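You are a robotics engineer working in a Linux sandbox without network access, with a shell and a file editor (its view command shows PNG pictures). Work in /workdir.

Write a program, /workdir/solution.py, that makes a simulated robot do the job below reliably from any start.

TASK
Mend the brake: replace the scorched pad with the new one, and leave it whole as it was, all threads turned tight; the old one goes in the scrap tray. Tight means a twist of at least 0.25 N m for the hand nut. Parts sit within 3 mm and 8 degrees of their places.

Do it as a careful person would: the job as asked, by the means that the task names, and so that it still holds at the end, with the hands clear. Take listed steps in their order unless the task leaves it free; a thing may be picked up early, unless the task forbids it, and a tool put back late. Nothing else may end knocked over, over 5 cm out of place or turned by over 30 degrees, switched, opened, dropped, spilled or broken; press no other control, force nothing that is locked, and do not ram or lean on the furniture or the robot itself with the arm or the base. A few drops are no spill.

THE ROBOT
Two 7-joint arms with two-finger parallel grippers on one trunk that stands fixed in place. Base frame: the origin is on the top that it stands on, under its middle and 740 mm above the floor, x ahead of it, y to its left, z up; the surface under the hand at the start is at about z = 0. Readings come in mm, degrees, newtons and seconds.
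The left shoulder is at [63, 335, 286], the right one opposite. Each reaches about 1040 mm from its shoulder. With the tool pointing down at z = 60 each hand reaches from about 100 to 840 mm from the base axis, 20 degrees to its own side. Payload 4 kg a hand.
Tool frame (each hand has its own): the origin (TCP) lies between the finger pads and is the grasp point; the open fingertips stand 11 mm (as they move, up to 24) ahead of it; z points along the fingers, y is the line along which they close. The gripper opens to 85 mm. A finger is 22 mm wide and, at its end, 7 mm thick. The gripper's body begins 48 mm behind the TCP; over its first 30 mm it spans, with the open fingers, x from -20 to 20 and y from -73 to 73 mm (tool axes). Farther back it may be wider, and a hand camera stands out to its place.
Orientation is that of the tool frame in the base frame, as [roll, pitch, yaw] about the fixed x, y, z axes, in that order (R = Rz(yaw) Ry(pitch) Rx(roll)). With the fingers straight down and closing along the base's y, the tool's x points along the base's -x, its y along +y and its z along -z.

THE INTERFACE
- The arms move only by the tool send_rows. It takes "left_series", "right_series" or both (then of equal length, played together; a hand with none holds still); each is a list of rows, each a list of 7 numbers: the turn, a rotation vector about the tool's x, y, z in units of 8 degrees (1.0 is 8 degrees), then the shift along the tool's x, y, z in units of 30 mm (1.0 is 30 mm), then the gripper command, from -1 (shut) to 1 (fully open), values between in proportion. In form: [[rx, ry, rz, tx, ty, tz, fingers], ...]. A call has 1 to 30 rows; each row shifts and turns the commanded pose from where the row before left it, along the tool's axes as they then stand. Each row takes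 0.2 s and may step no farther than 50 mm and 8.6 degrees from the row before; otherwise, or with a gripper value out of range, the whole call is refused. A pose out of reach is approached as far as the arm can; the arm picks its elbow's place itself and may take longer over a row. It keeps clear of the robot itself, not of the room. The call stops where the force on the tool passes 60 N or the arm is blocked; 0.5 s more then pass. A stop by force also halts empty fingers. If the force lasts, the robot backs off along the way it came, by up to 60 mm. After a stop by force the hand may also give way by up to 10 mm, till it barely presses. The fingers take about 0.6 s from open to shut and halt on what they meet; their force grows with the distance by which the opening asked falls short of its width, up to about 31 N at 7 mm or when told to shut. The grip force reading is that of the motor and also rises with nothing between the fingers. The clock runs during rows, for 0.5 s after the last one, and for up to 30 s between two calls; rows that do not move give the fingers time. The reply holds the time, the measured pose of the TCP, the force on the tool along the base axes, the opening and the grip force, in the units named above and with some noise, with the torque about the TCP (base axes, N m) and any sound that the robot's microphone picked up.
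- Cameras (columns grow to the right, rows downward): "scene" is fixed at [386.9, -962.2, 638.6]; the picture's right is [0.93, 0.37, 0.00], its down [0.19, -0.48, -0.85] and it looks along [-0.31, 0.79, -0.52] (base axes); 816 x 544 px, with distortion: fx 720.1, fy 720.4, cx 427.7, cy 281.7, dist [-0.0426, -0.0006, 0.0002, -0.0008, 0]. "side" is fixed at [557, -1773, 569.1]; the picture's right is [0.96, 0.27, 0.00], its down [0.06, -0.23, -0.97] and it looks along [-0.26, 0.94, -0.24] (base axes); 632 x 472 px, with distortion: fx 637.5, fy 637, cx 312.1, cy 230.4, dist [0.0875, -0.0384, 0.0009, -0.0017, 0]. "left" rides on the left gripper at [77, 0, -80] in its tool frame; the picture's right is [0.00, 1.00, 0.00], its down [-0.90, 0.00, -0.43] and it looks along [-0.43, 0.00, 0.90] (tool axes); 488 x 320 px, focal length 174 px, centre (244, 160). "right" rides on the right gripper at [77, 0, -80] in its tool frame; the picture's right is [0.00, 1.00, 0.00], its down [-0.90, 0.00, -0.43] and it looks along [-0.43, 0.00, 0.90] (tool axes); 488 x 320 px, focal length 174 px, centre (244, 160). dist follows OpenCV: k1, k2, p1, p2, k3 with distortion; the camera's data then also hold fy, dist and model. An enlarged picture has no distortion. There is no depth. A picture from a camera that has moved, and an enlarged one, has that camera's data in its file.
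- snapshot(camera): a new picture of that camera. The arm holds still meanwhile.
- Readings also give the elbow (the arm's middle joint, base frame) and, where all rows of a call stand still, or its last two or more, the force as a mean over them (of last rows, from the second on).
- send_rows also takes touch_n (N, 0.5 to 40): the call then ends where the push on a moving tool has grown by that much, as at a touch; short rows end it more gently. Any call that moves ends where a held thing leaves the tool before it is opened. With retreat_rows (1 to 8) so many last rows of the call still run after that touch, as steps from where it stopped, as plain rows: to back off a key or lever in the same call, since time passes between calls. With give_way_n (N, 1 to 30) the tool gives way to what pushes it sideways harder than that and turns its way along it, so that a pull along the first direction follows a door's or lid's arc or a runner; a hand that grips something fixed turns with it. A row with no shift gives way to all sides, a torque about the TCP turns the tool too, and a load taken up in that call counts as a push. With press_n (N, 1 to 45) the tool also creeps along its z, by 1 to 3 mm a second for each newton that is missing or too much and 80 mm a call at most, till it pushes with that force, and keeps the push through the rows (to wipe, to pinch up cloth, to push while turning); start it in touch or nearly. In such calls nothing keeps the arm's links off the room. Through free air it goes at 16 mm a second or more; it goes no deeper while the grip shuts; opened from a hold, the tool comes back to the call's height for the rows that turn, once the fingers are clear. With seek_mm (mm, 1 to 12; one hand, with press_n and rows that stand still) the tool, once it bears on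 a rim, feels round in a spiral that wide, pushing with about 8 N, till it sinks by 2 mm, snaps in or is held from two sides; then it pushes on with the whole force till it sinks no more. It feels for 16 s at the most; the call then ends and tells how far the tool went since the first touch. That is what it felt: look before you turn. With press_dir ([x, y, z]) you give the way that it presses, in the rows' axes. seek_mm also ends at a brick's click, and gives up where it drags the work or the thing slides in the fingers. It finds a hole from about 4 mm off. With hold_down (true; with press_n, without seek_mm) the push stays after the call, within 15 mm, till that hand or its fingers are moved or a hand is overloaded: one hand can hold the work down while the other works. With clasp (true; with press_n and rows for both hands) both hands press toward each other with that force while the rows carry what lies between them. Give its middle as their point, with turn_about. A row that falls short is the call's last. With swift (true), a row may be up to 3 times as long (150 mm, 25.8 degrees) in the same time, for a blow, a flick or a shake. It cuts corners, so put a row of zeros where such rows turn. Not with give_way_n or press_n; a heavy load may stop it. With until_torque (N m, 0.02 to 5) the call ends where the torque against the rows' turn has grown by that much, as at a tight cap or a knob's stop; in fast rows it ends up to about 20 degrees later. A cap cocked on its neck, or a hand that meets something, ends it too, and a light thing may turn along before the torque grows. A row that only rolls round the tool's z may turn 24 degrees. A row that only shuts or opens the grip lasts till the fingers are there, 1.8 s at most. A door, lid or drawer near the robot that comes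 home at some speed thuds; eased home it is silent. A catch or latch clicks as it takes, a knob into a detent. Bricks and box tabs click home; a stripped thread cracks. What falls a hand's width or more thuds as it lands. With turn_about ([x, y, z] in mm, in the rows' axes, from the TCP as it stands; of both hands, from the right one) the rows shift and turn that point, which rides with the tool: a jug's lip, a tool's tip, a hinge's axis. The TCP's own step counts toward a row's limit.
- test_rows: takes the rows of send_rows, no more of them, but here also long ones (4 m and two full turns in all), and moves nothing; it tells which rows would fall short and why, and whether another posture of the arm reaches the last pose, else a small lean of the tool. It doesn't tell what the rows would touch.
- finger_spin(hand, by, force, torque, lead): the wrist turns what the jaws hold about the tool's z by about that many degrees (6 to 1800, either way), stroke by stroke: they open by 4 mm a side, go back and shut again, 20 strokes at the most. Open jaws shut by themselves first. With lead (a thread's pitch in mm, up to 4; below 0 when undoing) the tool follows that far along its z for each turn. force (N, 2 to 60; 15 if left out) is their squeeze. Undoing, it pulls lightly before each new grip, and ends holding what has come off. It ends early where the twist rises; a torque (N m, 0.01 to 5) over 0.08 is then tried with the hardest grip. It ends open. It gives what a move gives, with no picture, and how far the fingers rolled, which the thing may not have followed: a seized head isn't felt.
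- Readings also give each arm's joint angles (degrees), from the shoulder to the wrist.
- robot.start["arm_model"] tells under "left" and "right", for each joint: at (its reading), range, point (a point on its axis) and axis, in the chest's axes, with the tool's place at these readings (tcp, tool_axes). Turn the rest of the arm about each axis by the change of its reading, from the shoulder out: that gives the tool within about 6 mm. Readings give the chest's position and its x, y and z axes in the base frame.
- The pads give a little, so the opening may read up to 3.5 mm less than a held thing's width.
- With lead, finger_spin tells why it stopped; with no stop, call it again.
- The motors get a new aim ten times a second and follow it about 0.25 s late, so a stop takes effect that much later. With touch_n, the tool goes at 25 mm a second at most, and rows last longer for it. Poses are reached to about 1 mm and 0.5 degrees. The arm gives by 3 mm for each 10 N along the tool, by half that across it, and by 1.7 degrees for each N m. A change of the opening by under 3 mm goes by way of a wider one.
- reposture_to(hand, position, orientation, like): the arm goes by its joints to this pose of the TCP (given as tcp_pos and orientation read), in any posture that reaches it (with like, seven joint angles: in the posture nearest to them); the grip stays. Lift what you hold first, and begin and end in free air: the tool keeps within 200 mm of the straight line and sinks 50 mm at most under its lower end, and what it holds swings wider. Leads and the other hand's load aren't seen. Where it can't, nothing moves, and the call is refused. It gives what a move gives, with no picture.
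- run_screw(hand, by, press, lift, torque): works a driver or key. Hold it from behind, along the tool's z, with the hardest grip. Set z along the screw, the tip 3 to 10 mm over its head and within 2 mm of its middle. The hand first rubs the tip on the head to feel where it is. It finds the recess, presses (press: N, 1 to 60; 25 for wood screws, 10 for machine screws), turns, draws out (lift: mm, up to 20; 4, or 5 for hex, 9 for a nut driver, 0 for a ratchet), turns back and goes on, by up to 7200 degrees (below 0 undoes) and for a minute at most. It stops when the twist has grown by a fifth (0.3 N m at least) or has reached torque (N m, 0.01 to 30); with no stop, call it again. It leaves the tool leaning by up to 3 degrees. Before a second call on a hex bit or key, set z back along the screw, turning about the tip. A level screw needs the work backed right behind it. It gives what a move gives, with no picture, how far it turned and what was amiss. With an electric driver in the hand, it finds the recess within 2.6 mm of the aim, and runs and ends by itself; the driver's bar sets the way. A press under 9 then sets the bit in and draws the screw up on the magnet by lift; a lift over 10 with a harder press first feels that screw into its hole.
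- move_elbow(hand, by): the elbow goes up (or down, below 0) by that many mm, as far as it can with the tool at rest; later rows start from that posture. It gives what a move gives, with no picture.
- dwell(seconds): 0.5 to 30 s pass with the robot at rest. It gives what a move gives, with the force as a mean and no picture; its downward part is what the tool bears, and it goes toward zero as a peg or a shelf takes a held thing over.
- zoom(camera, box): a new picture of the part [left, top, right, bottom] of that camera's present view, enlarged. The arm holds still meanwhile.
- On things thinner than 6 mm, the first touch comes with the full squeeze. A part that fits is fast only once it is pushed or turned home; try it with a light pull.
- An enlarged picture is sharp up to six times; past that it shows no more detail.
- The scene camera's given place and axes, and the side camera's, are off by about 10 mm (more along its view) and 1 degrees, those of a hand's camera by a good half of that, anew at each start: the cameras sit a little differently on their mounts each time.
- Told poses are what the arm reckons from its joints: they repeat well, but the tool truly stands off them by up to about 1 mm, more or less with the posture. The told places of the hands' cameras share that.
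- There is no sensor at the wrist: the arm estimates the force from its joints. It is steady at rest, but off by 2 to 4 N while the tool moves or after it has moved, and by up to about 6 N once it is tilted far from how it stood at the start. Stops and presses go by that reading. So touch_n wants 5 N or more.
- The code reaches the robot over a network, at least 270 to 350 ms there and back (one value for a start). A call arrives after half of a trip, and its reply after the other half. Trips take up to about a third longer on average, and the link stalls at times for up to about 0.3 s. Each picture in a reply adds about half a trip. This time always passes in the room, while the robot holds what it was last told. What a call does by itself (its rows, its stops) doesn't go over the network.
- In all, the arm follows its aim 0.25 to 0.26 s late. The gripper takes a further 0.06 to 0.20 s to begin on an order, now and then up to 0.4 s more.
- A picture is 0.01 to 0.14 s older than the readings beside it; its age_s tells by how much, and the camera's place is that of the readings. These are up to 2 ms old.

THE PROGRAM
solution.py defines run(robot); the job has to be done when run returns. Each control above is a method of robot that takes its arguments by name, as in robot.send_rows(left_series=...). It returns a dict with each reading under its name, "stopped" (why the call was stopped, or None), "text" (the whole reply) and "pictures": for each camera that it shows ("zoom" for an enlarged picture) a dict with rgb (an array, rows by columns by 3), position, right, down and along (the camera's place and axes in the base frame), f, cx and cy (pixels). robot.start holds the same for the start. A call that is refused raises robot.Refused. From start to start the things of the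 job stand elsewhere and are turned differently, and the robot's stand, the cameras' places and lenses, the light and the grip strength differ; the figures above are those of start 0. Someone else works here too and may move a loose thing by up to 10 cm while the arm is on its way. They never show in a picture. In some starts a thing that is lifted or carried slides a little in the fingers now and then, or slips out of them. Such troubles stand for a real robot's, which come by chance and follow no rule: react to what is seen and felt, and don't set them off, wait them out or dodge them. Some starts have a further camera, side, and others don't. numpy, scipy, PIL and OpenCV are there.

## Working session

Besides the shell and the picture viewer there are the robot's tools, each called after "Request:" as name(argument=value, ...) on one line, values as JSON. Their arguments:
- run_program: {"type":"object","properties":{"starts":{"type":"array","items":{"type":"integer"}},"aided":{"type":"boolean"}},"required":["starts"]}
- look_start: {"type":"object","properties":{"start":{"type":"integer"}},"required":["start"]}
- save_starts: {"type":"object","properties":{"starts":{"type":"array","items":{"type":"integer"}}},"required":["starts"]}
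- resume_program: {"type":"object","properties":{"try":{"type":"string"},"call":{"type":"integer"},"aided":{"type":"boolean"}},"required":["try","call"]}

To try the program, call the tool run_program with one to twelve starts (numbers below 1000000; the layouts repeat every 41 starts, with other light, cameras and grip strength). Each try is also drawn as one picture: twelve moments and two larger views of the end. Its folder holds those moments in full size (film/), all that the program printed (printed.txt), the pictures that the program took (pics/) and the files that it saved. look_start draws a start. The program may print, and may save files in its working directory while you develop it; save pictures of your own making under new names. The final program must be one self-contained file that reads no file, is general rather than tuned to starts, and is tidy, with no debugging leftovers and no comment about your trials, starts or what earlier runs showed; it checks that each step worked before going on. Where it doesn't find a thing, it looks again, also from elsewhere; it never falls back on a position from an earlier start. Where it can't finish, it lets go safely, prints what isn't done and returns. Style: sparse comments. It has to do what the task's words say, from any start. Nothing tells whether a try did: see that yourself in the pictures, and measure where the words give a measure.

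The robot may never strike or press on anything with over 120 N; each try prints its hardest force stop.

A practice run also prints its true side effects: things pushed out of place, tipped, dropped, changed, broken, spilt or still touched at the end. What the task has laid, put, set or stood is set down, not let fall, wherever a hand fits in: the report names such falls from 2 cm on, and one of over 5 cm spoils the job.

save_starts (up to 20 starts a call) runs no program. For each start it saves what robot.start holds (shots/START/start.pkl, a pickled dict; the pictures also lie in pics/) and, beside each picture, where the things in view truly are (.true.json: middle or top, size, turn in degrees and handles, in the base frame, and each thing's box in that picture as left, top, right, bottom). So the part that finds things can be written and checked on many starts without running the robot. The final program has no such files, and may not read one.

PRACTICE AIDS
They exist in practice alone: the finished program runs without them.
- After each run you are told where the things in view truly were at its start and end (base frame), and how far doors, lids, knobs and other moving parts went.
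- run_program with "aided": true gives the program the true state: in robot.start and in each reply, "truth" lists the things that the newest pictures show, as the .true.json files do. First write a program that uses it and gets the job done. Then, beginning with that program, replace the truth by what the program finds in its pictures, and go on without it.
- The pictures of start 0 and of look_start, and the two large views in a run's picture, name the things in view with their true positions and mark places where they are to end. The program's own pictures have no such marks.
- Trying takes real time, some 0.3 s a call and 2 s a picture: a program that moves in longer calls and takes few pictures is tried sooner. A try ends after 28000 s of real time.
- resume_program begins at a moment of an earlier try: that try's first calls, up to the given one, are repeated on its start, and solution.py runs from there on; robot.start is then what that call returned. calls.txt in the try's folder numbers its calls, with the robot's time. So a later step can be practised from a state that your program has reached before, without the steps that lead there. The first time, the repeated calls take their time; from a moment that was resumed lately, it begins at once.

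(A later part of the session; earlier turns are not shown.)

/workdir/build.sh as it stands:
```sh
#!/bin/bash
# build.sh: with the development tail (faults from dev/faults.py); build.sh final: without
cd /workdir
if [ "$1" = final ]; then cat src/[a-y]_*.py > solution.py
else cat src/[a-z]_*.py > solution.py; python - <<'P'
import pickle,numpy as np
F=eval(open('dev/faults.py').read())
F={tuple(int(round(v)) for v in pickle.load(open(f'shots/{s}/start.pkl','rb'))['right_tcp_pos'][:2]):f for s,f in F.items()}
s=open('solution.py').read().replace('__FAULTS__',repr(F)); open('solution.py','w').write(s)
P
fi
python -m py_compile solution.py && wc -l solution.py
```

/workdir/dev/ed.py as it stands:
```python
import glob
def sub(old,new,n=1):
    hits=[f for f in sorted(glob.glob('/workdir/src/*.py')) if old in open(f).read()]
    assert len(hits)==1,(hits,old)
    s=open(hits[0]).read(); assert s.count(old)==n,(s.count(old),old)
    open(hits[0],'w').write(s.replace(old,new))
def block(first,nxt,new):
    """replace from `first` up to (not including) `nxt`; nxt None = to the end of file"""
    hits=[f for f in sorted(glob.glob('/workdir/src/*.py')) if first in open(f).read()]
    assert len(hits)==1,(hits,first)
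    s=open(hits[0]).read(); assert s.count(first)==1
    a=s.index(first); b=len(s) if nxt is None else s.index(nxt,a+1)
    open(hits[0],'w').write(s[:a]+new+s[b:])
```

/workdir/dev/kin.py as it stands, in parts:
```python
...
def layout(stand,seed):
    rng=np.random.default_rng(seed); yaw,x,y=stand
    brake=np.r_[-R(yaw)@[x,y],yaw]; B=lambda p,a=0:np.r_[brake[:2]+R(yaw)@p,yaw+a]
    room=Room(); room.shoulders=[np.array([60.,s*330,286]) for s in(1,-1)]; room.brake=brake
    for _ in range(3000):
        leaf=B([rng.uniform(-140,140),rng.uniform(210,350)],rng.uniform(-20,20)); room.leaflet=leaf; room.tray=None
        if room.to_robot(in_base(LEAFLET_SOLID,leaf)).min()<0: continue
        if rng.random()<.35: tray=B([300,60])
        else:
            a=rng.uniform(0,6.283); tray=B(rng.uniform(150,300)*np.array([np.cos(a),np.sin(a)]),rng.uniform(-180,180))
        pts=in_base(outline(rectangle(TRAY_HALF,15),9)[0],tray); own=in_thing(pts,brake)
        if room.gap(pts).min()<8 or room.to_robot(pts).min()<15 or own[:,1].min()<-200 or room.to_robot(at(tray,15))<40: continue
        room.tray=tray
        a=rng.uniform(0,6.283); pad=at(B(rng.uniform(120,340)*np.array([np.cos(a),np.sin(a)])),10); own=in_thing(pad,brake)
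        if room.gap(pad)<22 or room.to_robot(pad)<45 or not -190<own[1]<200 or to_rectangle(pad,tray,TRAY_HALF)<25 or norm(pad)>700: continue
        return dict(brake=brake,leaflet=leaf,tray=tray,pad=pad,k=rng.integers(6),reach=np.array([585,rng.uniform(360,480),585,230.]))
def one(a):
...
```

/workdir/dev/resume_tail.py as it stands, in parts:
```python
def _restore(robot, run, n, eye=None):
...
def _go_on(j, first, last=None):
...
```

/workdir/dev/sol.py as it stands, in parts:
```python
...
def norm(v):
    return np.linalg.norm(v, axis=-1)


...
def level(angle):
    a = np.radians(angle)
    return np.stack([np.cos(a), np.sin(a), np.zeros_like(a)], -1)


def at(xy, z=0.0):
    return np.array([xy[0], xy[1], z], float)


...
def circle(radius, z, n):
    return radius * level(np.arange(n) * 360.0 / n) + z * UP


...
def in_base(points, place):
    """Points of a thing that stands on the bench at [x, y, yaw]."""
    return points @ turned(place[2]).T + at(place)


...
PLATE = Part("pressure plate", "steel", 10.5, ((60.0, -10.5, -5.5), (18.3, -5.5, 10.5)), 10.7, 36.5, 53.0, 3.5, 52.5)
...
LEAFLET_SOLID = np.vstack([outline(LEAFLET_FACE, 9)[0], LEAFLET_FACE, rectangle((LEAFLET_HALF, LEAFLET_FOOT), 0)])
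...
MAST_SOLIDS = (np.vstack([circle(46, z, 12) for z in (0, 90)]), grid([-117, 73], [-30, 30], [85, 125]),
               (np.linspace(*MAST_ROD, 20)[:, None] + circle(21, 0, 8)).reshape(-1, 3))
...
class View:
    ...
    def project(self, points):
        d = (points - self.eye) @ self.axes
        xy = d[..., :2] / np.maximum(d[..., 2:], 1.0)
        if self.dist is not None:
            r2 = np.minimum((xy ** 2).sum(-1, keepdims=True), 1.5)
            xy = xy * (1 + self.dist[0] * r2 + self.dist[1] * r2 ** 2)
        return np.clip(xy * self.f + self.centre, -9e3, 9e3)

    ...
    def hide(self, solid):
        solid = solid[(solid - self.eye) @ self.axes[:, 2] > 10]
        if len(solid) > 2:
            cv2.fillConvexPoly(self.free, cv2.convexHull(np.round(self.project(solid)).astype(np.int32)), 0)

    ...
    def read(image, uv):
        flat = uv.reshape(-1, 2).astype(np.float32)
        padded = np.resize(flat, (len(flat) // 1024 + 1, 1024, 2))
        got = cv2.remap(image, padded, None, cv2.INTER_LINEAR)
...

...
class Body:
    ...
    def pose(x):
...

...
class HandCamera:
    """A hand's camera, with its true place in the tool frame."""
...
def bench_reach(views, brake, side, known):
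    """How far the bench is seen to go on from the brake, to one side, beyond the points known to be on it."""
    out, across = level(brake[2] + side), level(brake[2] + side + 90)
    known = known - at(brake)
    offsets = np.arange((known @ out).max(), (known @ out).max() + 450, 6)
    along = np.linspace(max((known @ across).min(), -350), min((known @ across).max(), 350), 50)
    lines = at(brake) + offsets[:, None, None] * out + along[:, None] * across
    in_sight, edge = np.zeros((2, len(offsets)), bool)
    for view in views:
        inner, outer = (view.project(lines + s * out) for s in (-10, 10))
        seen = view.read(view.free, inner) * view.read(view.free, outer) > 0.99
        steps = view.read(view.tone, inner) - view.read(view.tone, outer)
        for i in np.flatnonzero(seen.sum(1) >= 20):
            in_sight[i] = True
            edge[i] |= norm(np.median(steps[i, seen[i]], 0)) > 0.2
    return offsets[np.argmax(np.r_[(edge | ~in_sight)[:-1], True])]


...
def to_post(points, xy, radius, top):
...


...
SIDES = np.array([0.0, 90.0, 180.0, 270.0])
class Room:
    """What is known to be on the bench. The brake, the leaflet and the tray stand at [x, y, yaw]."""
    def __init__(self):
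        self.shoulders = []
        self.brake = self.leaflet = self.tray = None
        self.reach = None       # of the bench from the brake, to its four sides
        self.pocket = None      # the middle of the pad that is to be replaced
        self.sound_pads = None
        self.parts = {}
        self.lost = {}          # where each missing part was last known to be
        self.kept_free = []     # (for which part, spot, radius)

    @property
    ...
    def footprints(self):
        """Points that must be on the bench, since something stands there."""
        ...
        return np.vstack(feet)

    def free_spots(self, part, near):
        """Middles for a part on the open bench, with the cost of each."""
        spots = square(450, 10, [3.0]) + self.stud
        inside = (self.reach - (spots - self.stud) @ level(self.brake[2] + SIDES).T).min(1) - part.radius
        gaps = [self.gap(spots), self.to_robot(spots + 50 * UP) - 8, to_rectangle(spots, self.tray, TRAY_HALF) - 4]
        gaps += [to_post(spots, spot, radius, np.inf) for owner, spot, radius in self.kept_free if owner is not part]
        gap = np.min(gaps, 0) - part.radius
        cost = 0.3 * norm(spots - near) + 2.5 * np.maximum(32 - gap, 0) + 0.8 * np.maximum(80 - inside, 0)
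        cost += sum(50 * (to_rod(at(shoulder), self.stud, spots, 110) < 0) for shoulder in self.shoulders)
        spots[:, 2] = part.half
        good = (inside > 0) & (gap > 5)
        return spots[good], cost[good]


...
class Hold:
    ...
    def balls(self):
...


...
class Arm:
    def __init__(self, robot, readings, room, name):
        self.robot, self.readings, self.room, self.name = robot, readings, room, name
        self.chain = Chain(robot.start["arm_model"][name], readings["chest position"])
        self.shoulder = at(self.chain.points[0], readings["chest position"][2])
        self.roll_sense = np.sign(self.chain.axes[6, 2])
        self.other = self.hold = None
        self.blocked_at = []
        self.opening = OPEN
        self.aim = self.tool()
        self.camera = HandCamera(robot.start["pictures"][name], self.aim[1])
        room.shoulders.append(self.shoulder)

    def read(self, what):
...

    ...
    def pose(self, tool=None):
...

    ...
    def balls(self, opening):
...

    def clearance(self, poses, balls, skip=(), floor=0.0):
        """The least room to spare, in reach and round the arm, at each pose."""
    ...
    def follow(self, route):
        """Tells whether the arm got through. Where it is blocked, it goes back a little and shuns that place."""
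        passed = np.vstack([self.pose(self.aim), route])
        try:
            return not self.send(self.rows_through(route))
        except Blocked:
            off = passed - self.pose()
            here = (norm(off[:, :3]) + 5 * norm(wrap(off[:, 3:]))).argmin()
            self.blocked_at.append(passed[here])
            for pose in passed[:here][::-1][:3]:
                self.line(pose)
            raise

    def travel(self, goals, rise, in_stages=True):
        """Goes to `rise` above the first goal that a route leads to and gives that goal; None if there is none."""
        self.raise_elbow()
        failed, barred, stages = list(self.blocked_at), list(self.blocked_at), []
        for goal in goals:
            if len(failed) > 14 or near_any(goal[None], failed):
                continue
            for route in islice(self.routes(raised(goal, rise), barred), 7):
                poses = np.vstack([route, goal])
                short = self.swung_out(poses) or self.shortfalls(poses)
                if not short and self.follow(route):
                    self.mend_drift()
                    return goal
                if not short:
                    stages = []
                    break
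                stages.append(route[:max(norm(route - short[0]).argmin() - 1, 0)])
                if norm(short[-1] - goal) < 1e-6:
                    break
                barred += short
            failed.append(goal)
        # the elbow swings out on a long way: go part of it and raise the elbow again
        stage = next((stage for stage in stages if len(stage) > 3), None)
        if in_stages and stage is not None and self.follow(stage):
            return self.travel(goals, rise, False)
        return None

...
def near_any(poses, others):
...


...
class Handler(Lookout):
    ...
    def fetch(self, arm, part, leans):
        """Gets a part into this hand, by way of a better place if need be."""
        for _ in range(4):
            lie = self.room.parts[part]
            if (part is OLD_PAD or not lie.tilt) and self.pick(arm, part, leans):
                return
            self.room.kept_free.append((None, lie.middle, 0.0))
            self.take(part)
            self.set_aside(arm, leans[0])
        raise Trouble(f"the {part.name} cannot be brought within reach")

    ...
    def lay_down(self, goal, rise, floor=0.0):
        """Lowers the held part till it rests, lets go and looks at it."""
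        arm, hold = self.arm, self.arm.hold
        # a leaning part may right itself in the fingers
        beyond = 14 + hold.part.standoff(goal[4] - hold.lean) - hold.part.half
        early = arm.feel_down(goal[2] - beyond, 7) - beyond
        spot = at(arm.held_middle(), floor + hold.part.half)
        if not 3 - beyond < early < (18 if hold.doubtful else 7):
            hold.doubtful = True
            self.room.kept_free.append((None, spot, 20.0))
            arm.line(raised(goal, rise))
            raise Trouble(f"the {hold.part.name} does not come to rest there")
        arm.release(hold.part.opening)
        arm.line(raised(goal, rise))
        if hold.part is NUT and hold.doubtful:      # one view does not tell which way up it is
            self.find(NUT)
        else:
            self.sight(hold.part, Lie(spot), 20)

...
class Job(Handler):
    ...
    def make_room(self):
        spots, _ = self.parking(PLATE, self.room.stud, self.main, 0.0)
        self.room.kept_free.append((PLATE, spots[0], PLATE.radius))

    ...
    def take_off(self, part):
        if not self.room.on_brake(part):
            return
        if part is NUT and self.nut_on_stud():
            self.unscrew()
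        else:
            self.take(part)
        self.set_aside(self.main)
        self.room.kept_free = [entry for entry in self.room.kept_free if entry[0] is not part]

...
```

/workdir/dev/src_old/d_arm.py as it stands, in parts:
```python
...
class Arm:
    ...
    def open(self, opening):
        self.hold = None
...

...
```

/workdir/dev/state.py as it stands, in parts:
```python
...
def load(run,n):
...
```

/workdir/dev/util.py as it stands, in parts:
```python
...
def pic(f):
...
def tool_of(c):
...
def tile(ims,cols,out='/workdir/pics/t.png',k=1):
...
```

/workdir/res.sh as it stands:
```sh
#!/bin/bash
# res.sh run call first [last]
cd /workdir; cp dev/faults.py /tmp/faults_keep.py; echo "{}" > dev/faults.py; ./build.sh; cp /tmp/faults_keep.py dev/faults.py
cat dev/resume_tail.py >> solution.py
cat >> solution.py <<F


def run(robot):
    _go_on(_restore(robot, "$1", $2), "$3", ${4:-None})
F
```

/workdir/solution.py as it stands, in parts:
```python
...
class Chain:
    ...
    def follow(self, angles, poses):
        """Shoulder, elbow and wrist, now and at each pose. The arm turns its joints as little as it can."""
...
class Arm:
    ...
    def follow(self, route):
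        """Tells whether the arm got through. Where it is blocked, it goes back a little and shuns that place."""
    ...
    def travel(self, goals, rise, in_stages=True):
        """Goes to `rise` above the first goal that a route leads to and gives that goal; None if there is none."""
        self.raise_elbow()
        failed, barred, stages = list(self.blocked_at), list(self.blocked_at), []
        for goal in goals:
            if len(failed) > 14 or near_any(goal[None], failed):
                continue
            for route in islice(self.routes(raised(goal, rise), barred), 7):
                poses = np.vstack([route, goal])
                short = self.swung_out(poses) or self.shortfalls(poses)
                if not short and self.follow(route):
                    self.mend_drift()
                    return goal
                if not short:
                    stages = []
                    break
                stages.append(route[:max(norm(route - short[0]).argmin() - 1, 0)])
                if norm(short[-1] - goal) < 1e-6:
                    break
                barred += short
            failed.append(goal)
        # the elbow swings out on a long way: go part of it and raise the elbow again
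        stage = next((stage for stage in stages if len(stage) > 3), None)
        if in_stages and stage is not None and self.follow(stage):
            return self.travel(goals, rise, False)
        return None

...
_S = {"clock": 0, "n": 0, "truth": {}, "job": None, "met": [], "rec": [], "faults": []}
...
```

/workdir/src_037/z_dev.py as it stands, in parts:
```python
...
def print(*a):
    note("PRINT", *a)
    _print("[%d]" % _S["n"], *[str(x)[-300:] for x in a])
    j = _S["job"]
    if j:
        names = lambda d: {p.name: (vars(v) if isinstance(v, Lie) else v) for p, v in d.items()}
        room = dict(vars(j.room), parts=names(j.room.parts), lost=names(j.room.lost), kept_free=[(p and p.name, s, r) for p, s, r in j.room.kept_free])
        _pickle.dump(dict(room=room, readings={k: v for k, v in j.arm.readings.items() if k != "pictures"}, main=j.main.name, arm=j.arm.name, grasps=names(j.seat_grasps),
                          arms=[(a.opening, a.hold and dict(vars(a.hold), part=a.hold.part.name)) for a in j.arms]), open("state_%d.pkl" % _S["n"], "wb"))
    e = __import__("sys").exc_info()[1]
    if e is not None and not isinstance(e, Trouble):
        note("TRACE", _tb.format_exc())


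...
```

```bash
cd /workdir && cat > dev/t_b.py <<'P'
from util import *
import re,os
def views_of(run):
    d=f'/workdir/runs/{run}/'
    m=re.findall(r'\[(\d+) \d+\] room \[(.*?)\] leaflet \[(.*?)\] reach \[(.*?)\]',open(d+'log.txt').read())[-1]
    room=Room(); room.brake,room.leaflet,reach=[np.array(x.split(),float) for x in m[1:]]; room.shoulders=[np.array([60.,s*330,286]) for s in(1,-1)]
    names=sorted(f[:-5] for f in os.listdir(d+'pics') if f.endswith('.json') and 'true' not in f)
    scenes=[n for n in names if n.endswith('scene')]
    views=[]
    for n in names:
        if n>scenes[2]: break
        if n[4:] in('left','right'):
            p=pic(d+'pics/'+n); cam=HandCamera(p,tool_of(p)[1]); v=cam.view(p,85.); v.name=n
            for solid in (in_base(LEAFLET_SOLID,room.leaflet),*MAST_SOLIDS): v.hide(solid)
            views.append(v)
    return room,reach,views
if __name__=='__main__':
    room,reach,views=views_of(sys.argv[1]); side=float(sys.argv[2]); brake=room.brake; print(reach,[bench_reach(views,brake,s,room.footprints()) for s in SIDES])
    out, across = level(brake[2] + side), level(brake[2] + side + 90)
    known = room.footprints() - at(brake)
    offsets = np.arange((known @ out).max(), (known @ out).max() + 450, 6)
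    along = np.linspace(max((known @ across).min(), -350), min((known @ across).max(), 350), 50)
    lines = at(brake) + offsets[:, None, None] * out + along[:, None] * across
    ims=[]
    for view in views:
        inner, outer = (view.project(lines + s * out) for s in (-10, 10))
        seen = view.read(view.free, inner) * view.read(view.free, outer) > 0.99
        steps = view.read(view.tone, inner) - view.read(view.tone, outer)
        print(view.name,' '.join('%2d'%(100*min(.99,norm(np.median(steps[i,seen[i]],0)))) if seen[i].sum()>=20 else ' .' for i in range(32)))
        im=(view.rgb[:,:,::-1]*255).astype(np.uint8).copy()
        for u in inner[0][seen[0]]: cv2.circle(im,tuple(u.astype(int)),1,(0,255,0),-1)
        ims.append(im)
    tile(ims,3,k=.8)
P
cd dev && python t_b.py 040_start313 270
```

```text
[528.7 433.9 586.3  85. ] [np.float64(528.5302904507284), np.float64(433.662605235002), np.float64(556.430269331913), np.float64(217.0)]
000_left  .  .  .  .  .  .  .  .  .  .  .  .  .  .  .  .  .  .  .  .  .  .  .  .  .  .  .  .  .  .  .  .
000_right  .  .  .  .  .  .  .  .  .  .  .  .  .  .  .  .  .  .  .  .  .  9  7  2 24 86 99 99 55  3  7  8
008_left  1  4  3  2  1  1  0  0  1  1  0  0  1  0  1  2  3  5  7  9  9  6  8 40 53 49 22  1  1  2  2  2
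009_right  2  1  5  4  3  1  1  1  0  0  0  0  0  1  0  0  1  2  5  7 10  9  6  4 18 50 46 39  3  4  3  3
018_left  6  2  4  6  6  6  7  7  6  3  2  1  0  0  1  2  3  5  8 10  8  4 16 49 64 57 23  1  1  1  2  2
022_left  0  4  4  3  3  3  3  2  0  0  1  0  0  1  2  3  4  7  8  5  1  1 44 62 59 39  2  1  1  0  0  0
026_left  3  4  4  4  8  7  5  5  5  5  4  2  1  0  0  1  1  2  3  6  8 11 12  9  .  .  .  .  .  .  .  .
```

View /workdir/pics/t.png

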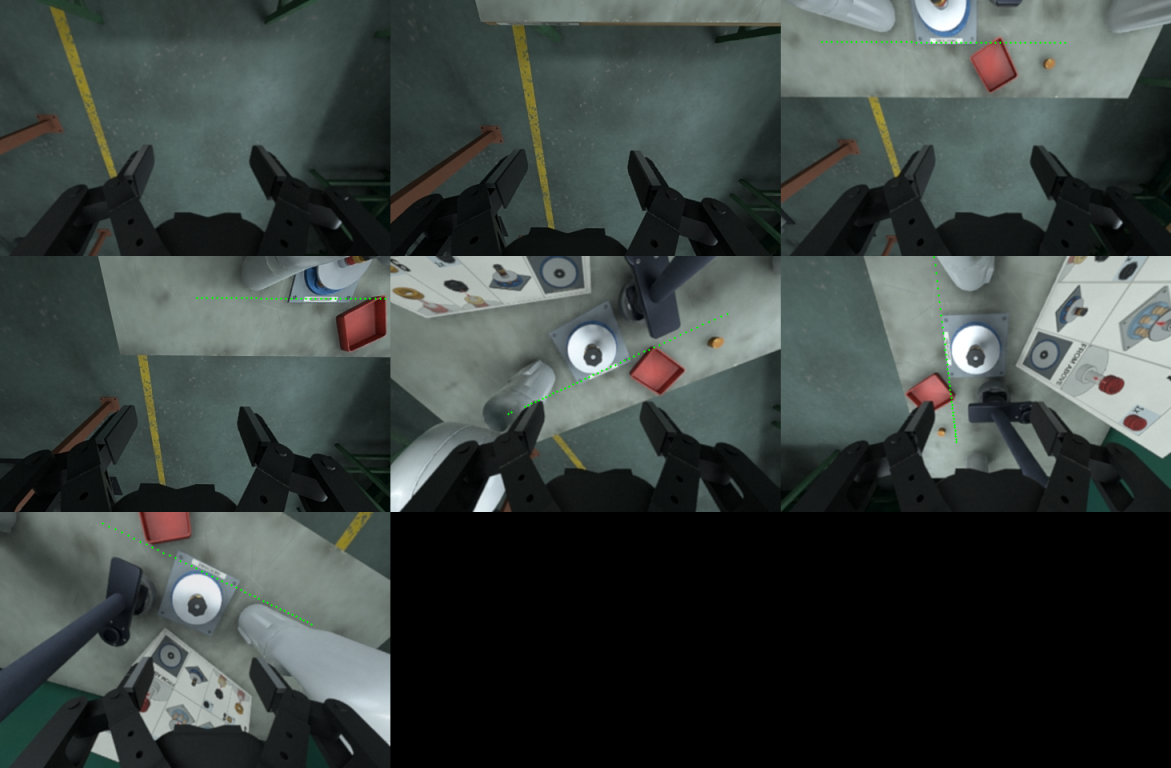

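```bash
cd /workdir/dev && cat > t_b2.py <<'P'
from t_b import *
def prof(views,brake,side,known):
    out, across = level(brake[2] + side), level(brake[2] + side + 90)
    known = known - at(brake)
    offsets = np.arange((known @ out).max(), (known @ out).max() + 450, 6)
    along = np.linspace(max((known @ across).min(), -350), min((known @ across).max(), 350), 50)
    lines = at(brake) + offsets[:, None, None] * out + along[:, None] * across
    P=np.full((len(views),len(offsets)),np.nan)
    for k,view in enumerate(views):
        inner, outer = (view.project(lines + s * out) for s in (-10, 10))
        seen = view.read(view.free, inner) * view.read(view.free, outer) > 0.99
        steps = view.read(view.tone, inner) - view.read(view.tone, outer)
        for i in np.flatnonzero(seen.sum(1) >= 20): P[k,i]=norm(np.median(steps[i, seen[i]], 0))
    return offsets,P
D={}
for f in sorted(glob.glob('/workdir/runs/03[1-68]_*/log.txt')+glob.glob('/workdir/runs/040_*/log.txt')):
    run=f.split('/')[3]
    try: room,reach,views=views_of(run)
    except Exception as e: print(run,e); continue
    D[run]=(reach,[prof(views,room.brake,s,room.footprints()) for s in SIDES])
pickle.dump(D,open('bench.pkl','wb'))
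P
python t_b2.py; cat > t_b3.py <<'P'
import pickle,numpy as np,warnings; warnings.simplefilter('ignore')
D=pickle.load(open('bench.pkl','rb'))
def first(o,stop): return o[np.argmax(np.r_[stop[:-1],True])]
rules={'any':lambda P:~(np.nanmax(P,0)<=.2),
 'mean':lambda P:~(np.nanmean(P,0)<=.2),
 'mean.17':lambda P:~(np.nanmean(P,0)<=.17),
 'median':lambda P:~(np.nanmedian(P,0)<=.2)}
for s in range(4):
    print('side',s,'logged',np.sort([r[s] for r,_ in D.values()]).astype(int)[[0,1,2,3,5,10,40,-10,-3,-2,-1]])
    for n,f in rules.items():
        v=np.sort([first(p[s][0],f(p[s][1])) for r,p in D.values()]).astype(int); print('   ',n,v[[0,1,2,3,5,10,40,-10,-3,-2,-1]])
# strength of true and false edges on the front side
T=[];F=[]
for r,p in D.values():
    o,P=p[3]; m=np.nanmean(P,0); T.append(np.nanmax(m[(o>215)&(o<260)])); F.append(np.nanmax(m[o<200]) if (o<200).any() else 0)
print(np.sort(T)[:8],np.sort(F)[-8:],len(D))
P
python t_b3.py
```

```text
side 0 logged [221 226 226 228 380 525 585 590 592 593 599]
    any [ 99 103 206 221 222 256 578 594 599 599 605]
    mean [519 524 524 524 527 529 584 598 601 605 605]
    mean.17 [519 524 524 524 527 529 584 597 601 605 605]
    median [519 524 524 524 527 529 584 598 605 605 605]
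side 1 logged [333 339 343 343 357 369 427 477 482 482 483]
    any [333 339 343 343 357 369 427 476 483 486 489]
    mean [333 339 343 343 357 369 428 476 486 489 490]
    mean.17 [333 339 343 343 357 369 428 476 481 484 489]
    median [333 339 343 343 357 369 428 476 486 489 490]
side 2 logged [308 486 486 487 489 520 586 592 595 595 610]
    any [344 485 485 485 486 503 584 592 599 600 603]
    mean [485 485 485 486 486 514 585 596 605 606 608]
    mean.17 [485 485 485 486 486 514 585 593 605 606 608]
    median [485 485 485 486 486 514 585 601 605 606 608]
side 3 logged [ 85  85  85 211 223 227 232 235 240 242 243]
    any [185 212 213 213 216 220 228 235 239 240 243]
    mean [218 219 219 220 222 223 233 449 456 456 464]
    mean.17 [212 219 219 220 222 223 231 447 454 454 456]
    median [218 220 222 222 223 229 235 450 454 456 457]
[0.11334469 0.12143862 0.12303147 0.12387345 0.14126562 0.14225807
 0.15041357 0.16019292] [0.07745774 0.07775741 0.07841262 0.08423113 0.08611248 0.0870475
 0.10551948 0.11066034] 88
```

```bash
cd /workdir/dev && cat > t_b4.py <<'P'
import pickle,numpy as np,warnings; warnings.simplefilter('ignore')
np.set_printoptions(precision=2,suppress=True,linewidth=200)
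D=pickle.load(open('bench.pkl','rb'))
T=[];F=[];F0=[]
for run,(r,p) in D.items():
    o,P=p[3]; m=np.nanmax(P,0); T.append((np.nanmax(m[(o>215)&(o<260)]),run))
    k=(o<200)&(np.arange(len(o))>=4)
    F.append((np.nanmax(m[k]) if k.any() else 0,run)); F0.append((np.nanmax(m[:4]) if o[0]<150 else 0,run))
    if r[3]<200: print(run,r)
f=lambda L:[(round(float(a),2),b[1:3]+'_'+b[9:]) for a,b in L]
print('true',f(sorted(T)[:10])); print('false',f(sorted(F)[-6:])); print('false at base',f(sorted(F0)[-6:]))
run=sorted(T)[0][1]; o,P=D[run][1][3]; print(o[15:32]); print(P[:,15:32])
P
python t_b4.py
```

```text
033_start225 [529.1 372.8 586.9  85. ]
034_start225 [528.6 372.5 587.4  85. ]
040_start313 [528.7 433.9 586.3  85. ]
true [(0.21, '31_210'), (0.22, '34_236'), (0.24, '34_237'), (0.29, '36_9'), (0.29, '33_230'), (0.3, '40_318'), (0.3, '34_214'), (0.3, '40_317'), (0.3, '32_214'), (0.31, '34_241')]
false [(0.1, '36_39'), (0.1, '40_313'), (0.11, '32_222'), (0.11, '36_17'), (0.12, '35_26'), (0.13, '40_326')]
false at base [(0.1, '36_17'), (0.11, '31_203'), (0.12, '33_225'), (0.13, '34_225'), (0.13, '35_39'), (0.15, '36_39')]
[276.5 282.5 288.5 294.5 300.5 306.5 312.5 318.5 324.5 330.5 336.5 342.5 348.5 354.5 360.5 366.5 372.5]
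[[ nan  nan  nan  nan  nan  nan  nan  nan  nan  nan  nan  nan  nan  nan  nan  nan  nan]
 [ nan  nan  nan  nan  nan  nan  nan  nan  nan  nan  nan  nan  nan  nan  nan  nan  nan]
 [ nan  nan  nan  nan  nan  nan  nan  nan  nan  nan  nan  nan  nan  nan  nan  nan  nan]
 [ nan  nan  nan  nan  nan  nan  nan  nan  nan  nan  nan  nan  nan  nan  nan  nan  nan]
 [0.   0.   0.01 0.   0.   0.01 0.01 0.02  nan  nan  nan  nan  nan  nan  nan  nan  nan]
 [0.03 0.03 0.03 0.03 0.04 0.04 0.05 0.04 0.04 0.04 0.05 0.04 0.04 0.03 0.03 0.03 0.03]
 [0.03 0.02 0.01 0.   0.01 0.01 0.01 0.02 0.01 0.01 0.02 0.02 0.02 0.02 0.01 0.01 0.02]]
```

```bash
cd /workdir/dev && python - <<'P'
from ed import *
sub('''    offsets = np.arange((known @ out).max(), (known @ out).max() + 450, 6)
    along = np.linspace(max((known @ across).min(), -350), min((known @ across).max(), 350), 50)
    lines = at(brake) + offsets[:, None, None] * out + along[:, None] * across
    in_sight, edge''','''    offsets = (known @ out).max() + np.arange(20.0, 450, 6)
    along = np.linspace(max((known @ across).min(), -350), min((known @ across).max(), 350), 50)
    lines = at(brake) + offsets[:, None, None] * out + along[:, None] * across
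    in_sight, edge''')
sub("edge[i] |= norm(np.median(steps[i, seen[i]], 0)) > 0.2","edge[i] |= norm(np.median(steps[i, seen[i]], 0)) > 0.17")
# spots: reserved (hard) and shunned (soft)
sub('''        self.kept_free = []     # (for which part, spot, radius)
''','''        self.reserved = {}      # spots that are kept for a part
        self.shunned = []       # spots that have given trouble
''')
sub('''        gaps += [to_post(spots, spot, radius, np.inf) for owner, spot, radius in self.kept_free if owner is not part]
''','''        gaps += [to_post(spots, at, owner.radius, np.inf) for owner, at in self.reserved.items() if owner is not part]
'''.replace("spots, at, owner.radius, np.inf) for owner, at in","spots, xy, owner.radius, np.inf) for owner, xy in"))
sub('''        spots[:, 2] = part.half
''','''        cost += sum(400 * (norm((spots - spot)[:, :2]) < part.radius + 25) for spot in self.shunned)
        spots[:, 2] = part.half
''')
sub("self.room.kept_free.append((None, lie.middle, 0.0))","self.room.shunned.append(lie.middle)")
sub("self.room.kept_free.append((None, spot, 20.0))","self.room.shunned.append(spot)")
sub("self.room.kept_free.append((PLATE, spots[0], PLATE.radius))","self.room.reserved[PLATE] = spots[0]")
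sub("self.room.kept_free = [entry for entry in self.room.kept_free if entry[0] is not part]","self.room.reserved.pop(part, None)")
sub("kept_free=[(p and p.name, s, r) for p, s, r in j.room.kept_free])","reserved=names(j.room.reserved))")
# way back
sub('''        self.blocked_at = []
''','''        self.blocked_at, self.came_by = [], []
''')
sub('''        passed = np.vstack([self.pose(self.aim), route])
        try:
''','''        passed = self.came_by = np.vstack([self.pose(self.aim), route])
        try:
''')
sub('''    def travel(self, goals, rise, in_stages=True):
''','''    def way_back(self):
        """The last route in reverse, as far as it is still clear; nothing if the hand has left its end."""
        if not near_any(self.pose()[None], self.came_by[-1:]):
            return []
        route = self.came_by[::-1]
        clear = self.clearance(route, self.balls(max(self.width, self.opening))) > -2
        return route[:np.argmin([*clear, False])]

    def travel(self, goals, rise, in_stages=True):
''')
sub('''        # the elbow swings out on a long way: go part of it and raise the elbow again
        stage = next((stage for stage in stages if len(stage) > 3), None)
''','''        # go part of the way and raise the elbow again, or back out of a corner
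        stage = next((stage for stage in (*stages, self.way_back()) if len(stage) > 3), None)
''')
P
grep -n "kept_free" /workdir/src/*.py /workdir/dev/*.py | grep -v "^/workdir/dev/\(sol\|final\)"; cat resume_tail.py
```

```text
/workdir/dev/resume_tail.py:14:    j.room.kept_free = [(p and P[p], s, r) for p, s, r in R["kept_free"]]
/workdir/dev/state.py:10:    j.room.kept_free=[(p and PARTS[p],s,r) for p,s,r in R['kept_free']]


def _restore(robot, run, n, eye=None):
    number = int(run.split("start")[1])
    S = _pickle.load(open(f"/workdir/runs/{run}/state_{n}.pkl", "rb"))
    spy, now = _Spy(robot), robot.start
    spy.start = _pickle.load(open(f"/workdir/shots/{number}/start.pkl", "rb"))
    j = Job(spy)
    P = {p.name: p for p in (*STACK, OLD_PAD, NEW_PAD)}
    R = S["room"]
    vars(j.room).update(R)
    j.room.parts = {P[k]: Lie(**v) for k, v in R["parts"].items()}
    j.room.lost = {P[k]: v for k, v in R["lost"].items()}
    j.room.kept_free = [(p and P[p], s, r) for p, s, r in R["kept_free"]]
    j.arm.readings.update(S["readings"])
    j.seat_grasps.update({P[k]: v if isinstance(v, tuple) else (v[3], [v[4]]) for k, v in S["grasps"].items()})
    for a, (o, h) in zip(j.arms, S["arms"]):
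        a.opening, a.aim = o, a.tool()
        a.hold = h and Hold(**dict(h, part=P[h["part"]]))
        a.camera.calibrate(spy.start["pictures"][a.name], 85.0)
        j.main = a if a.name == S["main"] else j.main
        j.arm = a if a.name == S["arm"] else j.arm
    _S["n"] = n
    return j


def _go_on(j, first, last=None):
    steps = j.steps()
    names = [s[0] for s in steps]
    for s in steps[names.index(first):last and names.index(last) + 1]:
        if not j.achieve(*s[1:]):
            print("Not done", s[0])
            break
    _pickle.dump(_S["rec"], open("rec.pkl", "wb"))
```

```bash
cd /workdir/dev && python - <<'P'
from ed import *
sub('''        if in_stages and stage is not None and self.follow(stage):
''','''        if in_stages and stage is not None and self.follow(stage):
            self.came_by = []
''')
for f,v in (('resume_tail.py','P'),('state.py','PARTS')):
    s=open(f).read().split('\n')
    s=[l if 'kept_free' not in l else '    j.room.reserved = {%s[k]: v for k, v in R.get("reserved", {}).items()}'%v for l in s]
    open(f,'w').write('\n'.join(s))
P
cd .. && ./res.sh 040_start313 111 "take off the brake spring" && python - <<'P'
s=open('/workdir/solution.py').read()
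s=s.replace('''def run(robot):
    _go_on(_restore(robot, "040_start313", 111)''','''_fd = Arm.feel_down


def _early(a, h, *f, **k):
    r = _fd(a, h, *f, **k)
    if a.hold and a.hold.part is PLATE and not _S.get("faked"):
        _S["faked"] = True
        return r + 8
    return r


Arm.feel_down = _early


def run(robot):
    _j = _restore(robot, "040_start313", 111)
    _j.room.reserved[PLATE] = np.array([-60.0, -360, 10])
    _go_on(_j''')
open('/workdir/solution.py','w').write(s)
P
tail -5 solution.py; ls shots | tr '\n' ' ' | cut -c1-400; sed -i 's#shots/{number}/start.pkl#shots/{number if __import__("os").path.exists(f"/workdir/shots/{number}") else number % 41}/start.pkl#' dev/resume_tail.py
```

```text
2164 solution.py

def run(robot):
    _j = _restore(robot, "040_start313", 111)
    _j.room.reserved[PLATE] = np.array([-60.0, -360, 10])
    _go_on(_j, "take off the brake spring", None)
0 1 10 11 12 13 135 14 15 158 16 17 18 19 2 20 21 22 23 24 25 26 27 28 29 3 30 31 32 33 34 35 36 37 38 39 4 40 41 42 43 44 45 46 47 48 49 5 50 51 52 53 54 55 56 57 58 59 6 7 8 9 
```

Request:
save_starts(starts=[313])

```text
shots/313: start.pkl, pics/000_scene.true.json, pics/000_right.true.json, pics/000_left.true.json, pics/000_side.true.json
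```

Request:
resume_program(try="040_start313", call=111, aided=true)

```text
start 313: the program ran to its end; ended at 703 s after 179 calls; force stops 0; side effects: none; picture: runs/042_start313/film.png
truly, at the start (base frame, mm): new pad middle [185.0, 152.0, 10.0], turned -165.0 degrees; pad middle [50.0, -106.0, 32.0], turned 90.0 degrees; pad middle [12.0, -128.0, 32.0], turned 90.0 degrees; pad middle [88.0, -172.0, 32.0], turned 90.0 degrees; pressure plate middle [50.0, -150.0, 52.0], turned 90.0 degrees; brake spring middle [50.0, -150.0, 73.0], turned 90.0 degrees; thrust collar middle [50.0, -150.0, 88.0], turned 90.0 degrees; hand nut middle [50.0, -150.0, 102.0], turned 90.0 degrees; scorched pad middle [88.0, -128.0, 32.0], turned 90.0 degrees; scrap tray top [194.0, -12.0, 4.0], turned -149.0 degrees
truly, at the end (base frame, mm): new pad middle [88.0, -128.0, 32.0], turned 125.0 degrees; pad middle [50.0, -106.0, 32.0], turned 90.0 degrees; pad middle [12.0, -128.0, 32.0], turned 90.0 degrees; pad middle [88.0, -172.0, 32.0], turned 90.0 degrees; pressure plate middle [50.0, -150.0, 52.0], turned 56.0 degrees; brake spring middle [50.0, -149.0, 73.0], turned 39.0 degrees; thrust collar middle [50.0, -150.0, 88.0], turned 91.0 degrees; hand nut middle [50.0, -150.0, 102.0], turned 139.0 degrees; scorched pad middle [190.0, -14.0, 14.0], turned 161.0 degrees; scrap tray top [194.0, -12.0, 4.0], turned -149.0 degrees; scrap tray middle [194.0, -12.0, 15.0], turned -149.0 degrees
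[145] Setback: the pressure plate does not come to rest there.
```

```bash
cd /workdir && dev/L 042_start313 141 156 200; grep -n "STEP put_in pressure" runs/042_start313/log.txt; awk '/STEP put_in pressure/{f=1} f{print; n++} n>14{exit}' runs/042_start313/log.txt | cut -c1-170
```

```text
[141 323] send l 16 {'touch_n': 22} [50.0, -149.6, 148.1] [ 179.8 0.2 -165.2] F [-0.6, -1.4, -4.9] w 36.00 
[143 328] send l 15 [-60.5, -359.4, 66.4] [-179.8 0.3 -165.1] F [-0.7, -1.3, -3.3] w 36.00 EL 195 333 19 
[144 331] send l 13 {'touch_n': 7} [-60.5, -359.6, 36.9] [-179.9 0.3 -165.1] F [0.1, -0.8, -4.2] w 36.00 EL 188 332 16 ["stopped in row 10 (left hand): touch
[144 331] felt 15.60 21.30 pressure plate [ -60.4 -359.6 17.8]
[145 333] send l 3 [-61.1, -359.8, 67.5] [-179.8 0.3 -165.1] F [0.2, -0.5, -3.7] w 36.00 EL 195 334 19 
[145 333] PRINT Setback: the pressure plate does not come to rest there.
[146 350] send l 16 [50.4, -149.5, 148.8] [-180. 0.3 -165.2] F [-1.2, -0.5, -2.7] w 36.00 
[148 358] send l 30 [-84.8, 118.3, 82.5] [-179.9 -15.8 149.9] F [-0.7, 0.0, -3.6] w 36.00 EL 199 375 30 
[149 361] send l 17 {'touch_n': 7} [-84.4, 117.9, 36.0] [-180. -15.8 149.9] F [-2.7, -0.8, -3.5] w 36.00 EL 185 380 23 ["stopped in row 14 (left hand): touch
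[149 361] felt 14.86 21.14 pressure plate [-88.9 120.5 17.6]
[150 362] send l 1 [-84.3, 118.0, 36.1] [-180. -15.8 149.9] F [-2.7, -1.9, 0.9] w 52.70 EL 185 380 23 
[151 364] send l 4 [-84.7, 118.2, 83.5] [-180. -15.8 149.9] F [-0.1, 0.8, 0.8] w 52.70 EL 199 375 30 
[152 364] shifted pressure plate [-88.9 120.5 10.5] 20 -> [-89.6 121.4 10.5] tilt 0/0 met 0.67 0.97 true ([-89.0, 121.0, 11.0], 0, 42.0)
[152 364] STEP find_scorched_pad
[154 372] send l 30 [50.2, -110.2, 165.4] [-179.9 0.2 -150.1] F [0.5, 0.2, 1.2] w 52.70 
[155 372] align [ 48.6 -150. 29.9] 0.84
[155 372] STEP scrap
97:[196 448] STEP put_in pressure plate
[196 448] STEP put_in pressure plate
[198 454]    send l 19  [-90.6, 122.0, 67.6] [-180.     0.3 -179.9] F [0.0, 0.0, 0.8] Tz -0.09 w 53.70 q3 -33.30 q6 23.60 EL 179 369 58 
[199 454] shifted pressure plate [-89.6 121.4  10.5] 12.00 -> [-89.  121.4  10.5] tilt 0/0 met 0.64 1.00 true ([-89.0, 121.0, 11.0], 0, 42.0)
[200 455]    send l 1  [-88.1, 121.0, 67.7] [-179.7    0.3 -179.9] F [-0.7, -0.4, 1.4] Tz -0.03 w 53.70 q3 -33.00 q6 23.40 EL 180 370 58 
[201 458]    send l 10 {'touch_n': 8.0} [-87.7, 121.6, 29.9] [-179.8    0.3 -179.9] F [-0.3, -0.5, 1.3] Tz -0.11 w 53.70 q3 -18.60 q6 13.10 EL 165 320 57 
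[201 458] felt 30.31 -0.41 None None
[202 459]    send l 1  [-87.8, 121.4, 29.9] [-179.8    0.3  179.9] F [-1.4, -1.0, 2.3] Tz -0.18 w 37.10 q3 -18.50 q6 13.00 EL 164 320 57 
[202 459] HOLD left pressure plate [ 1.3  0.  19.4] -0.00 37.10
[203 462]    send l 8 {'touch_n': 22} [-88.3, 121.0, 67.6] [-179.7    0.3  179.9] F [-1.9, 0.5, -5.2] Tz 0.14 w 37.10 q3 -33.20 q6 23.30 EL 180 370 58 
[204 463]    move l 0 {'by': 300} [-88.2, 121.7, 67.2] [-179.7    0.4  179.9] F [-0.5, 0.3, -4.6] Tz -0.10 w 37.10 q3 -22.90 q6 20.60 EL 181 349 59 ['left hand out of rea
[206 470]    send l 27  [50.7, -150.0, 147.5] [ 179.9    0.2 -165.1] F [-0.8, 0.9, -2.5] Tz -0.18 w 37.10 q3 -12.20 q6 54.80  
[207 475]    send l 21 {'touch_n': 9} [51.7, -149.7, 72.0] [-179.9    0.1 -165. ] F [-1.0, 0.1, -3.5] Tz -0.06 w 37.10 q3 -11.50 q6 43.40  ["stopped in row 21 (left hand)
[207 475] felt 65.89 6.11 pressure plate [  50.4 -150.1   52.6]
[208 477]    send l 1  [51.7, -149.9, 72.2] [-179.9    0.1 -165. ] F [0.2, 1.8, 2.1] Tz -0.11 w 52.70 q3 -11.50 q6 43.50  
[209 479]    send l 6  [51.2, -149.8, 149.3] [-179.9    0.1 -165. ] F [-1.2, 0.3, 0.2] Tz -0.08 w 52.70 q3 -13.90 q6 54.90  
```

```bash
cd /workdir && ./build.sh && sed -i 's/k=rng.integers(6)/k=5/' dev/kin.py && export OMP_NUM_THREADS=1 OPENBLAS_NUM_THREADS=1 && python dev/util.py 2>/dev/null; nohup python dev/kin.py "[(-135,x,50) for x in (150,250,350)]+[(90,x,50) for x in (-150,150,-200,200)]+[(90,x,100) for x in (150,200,-150,-200)]+[(-90,x,-150) for x in (0,150,-150,200,-200)]+[(-45,x,50) for x in (-150,-200,-250,-350)]" 14 20 > dev/kin2.txt 2>&1 &
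```

```text
2164 solution.py
```

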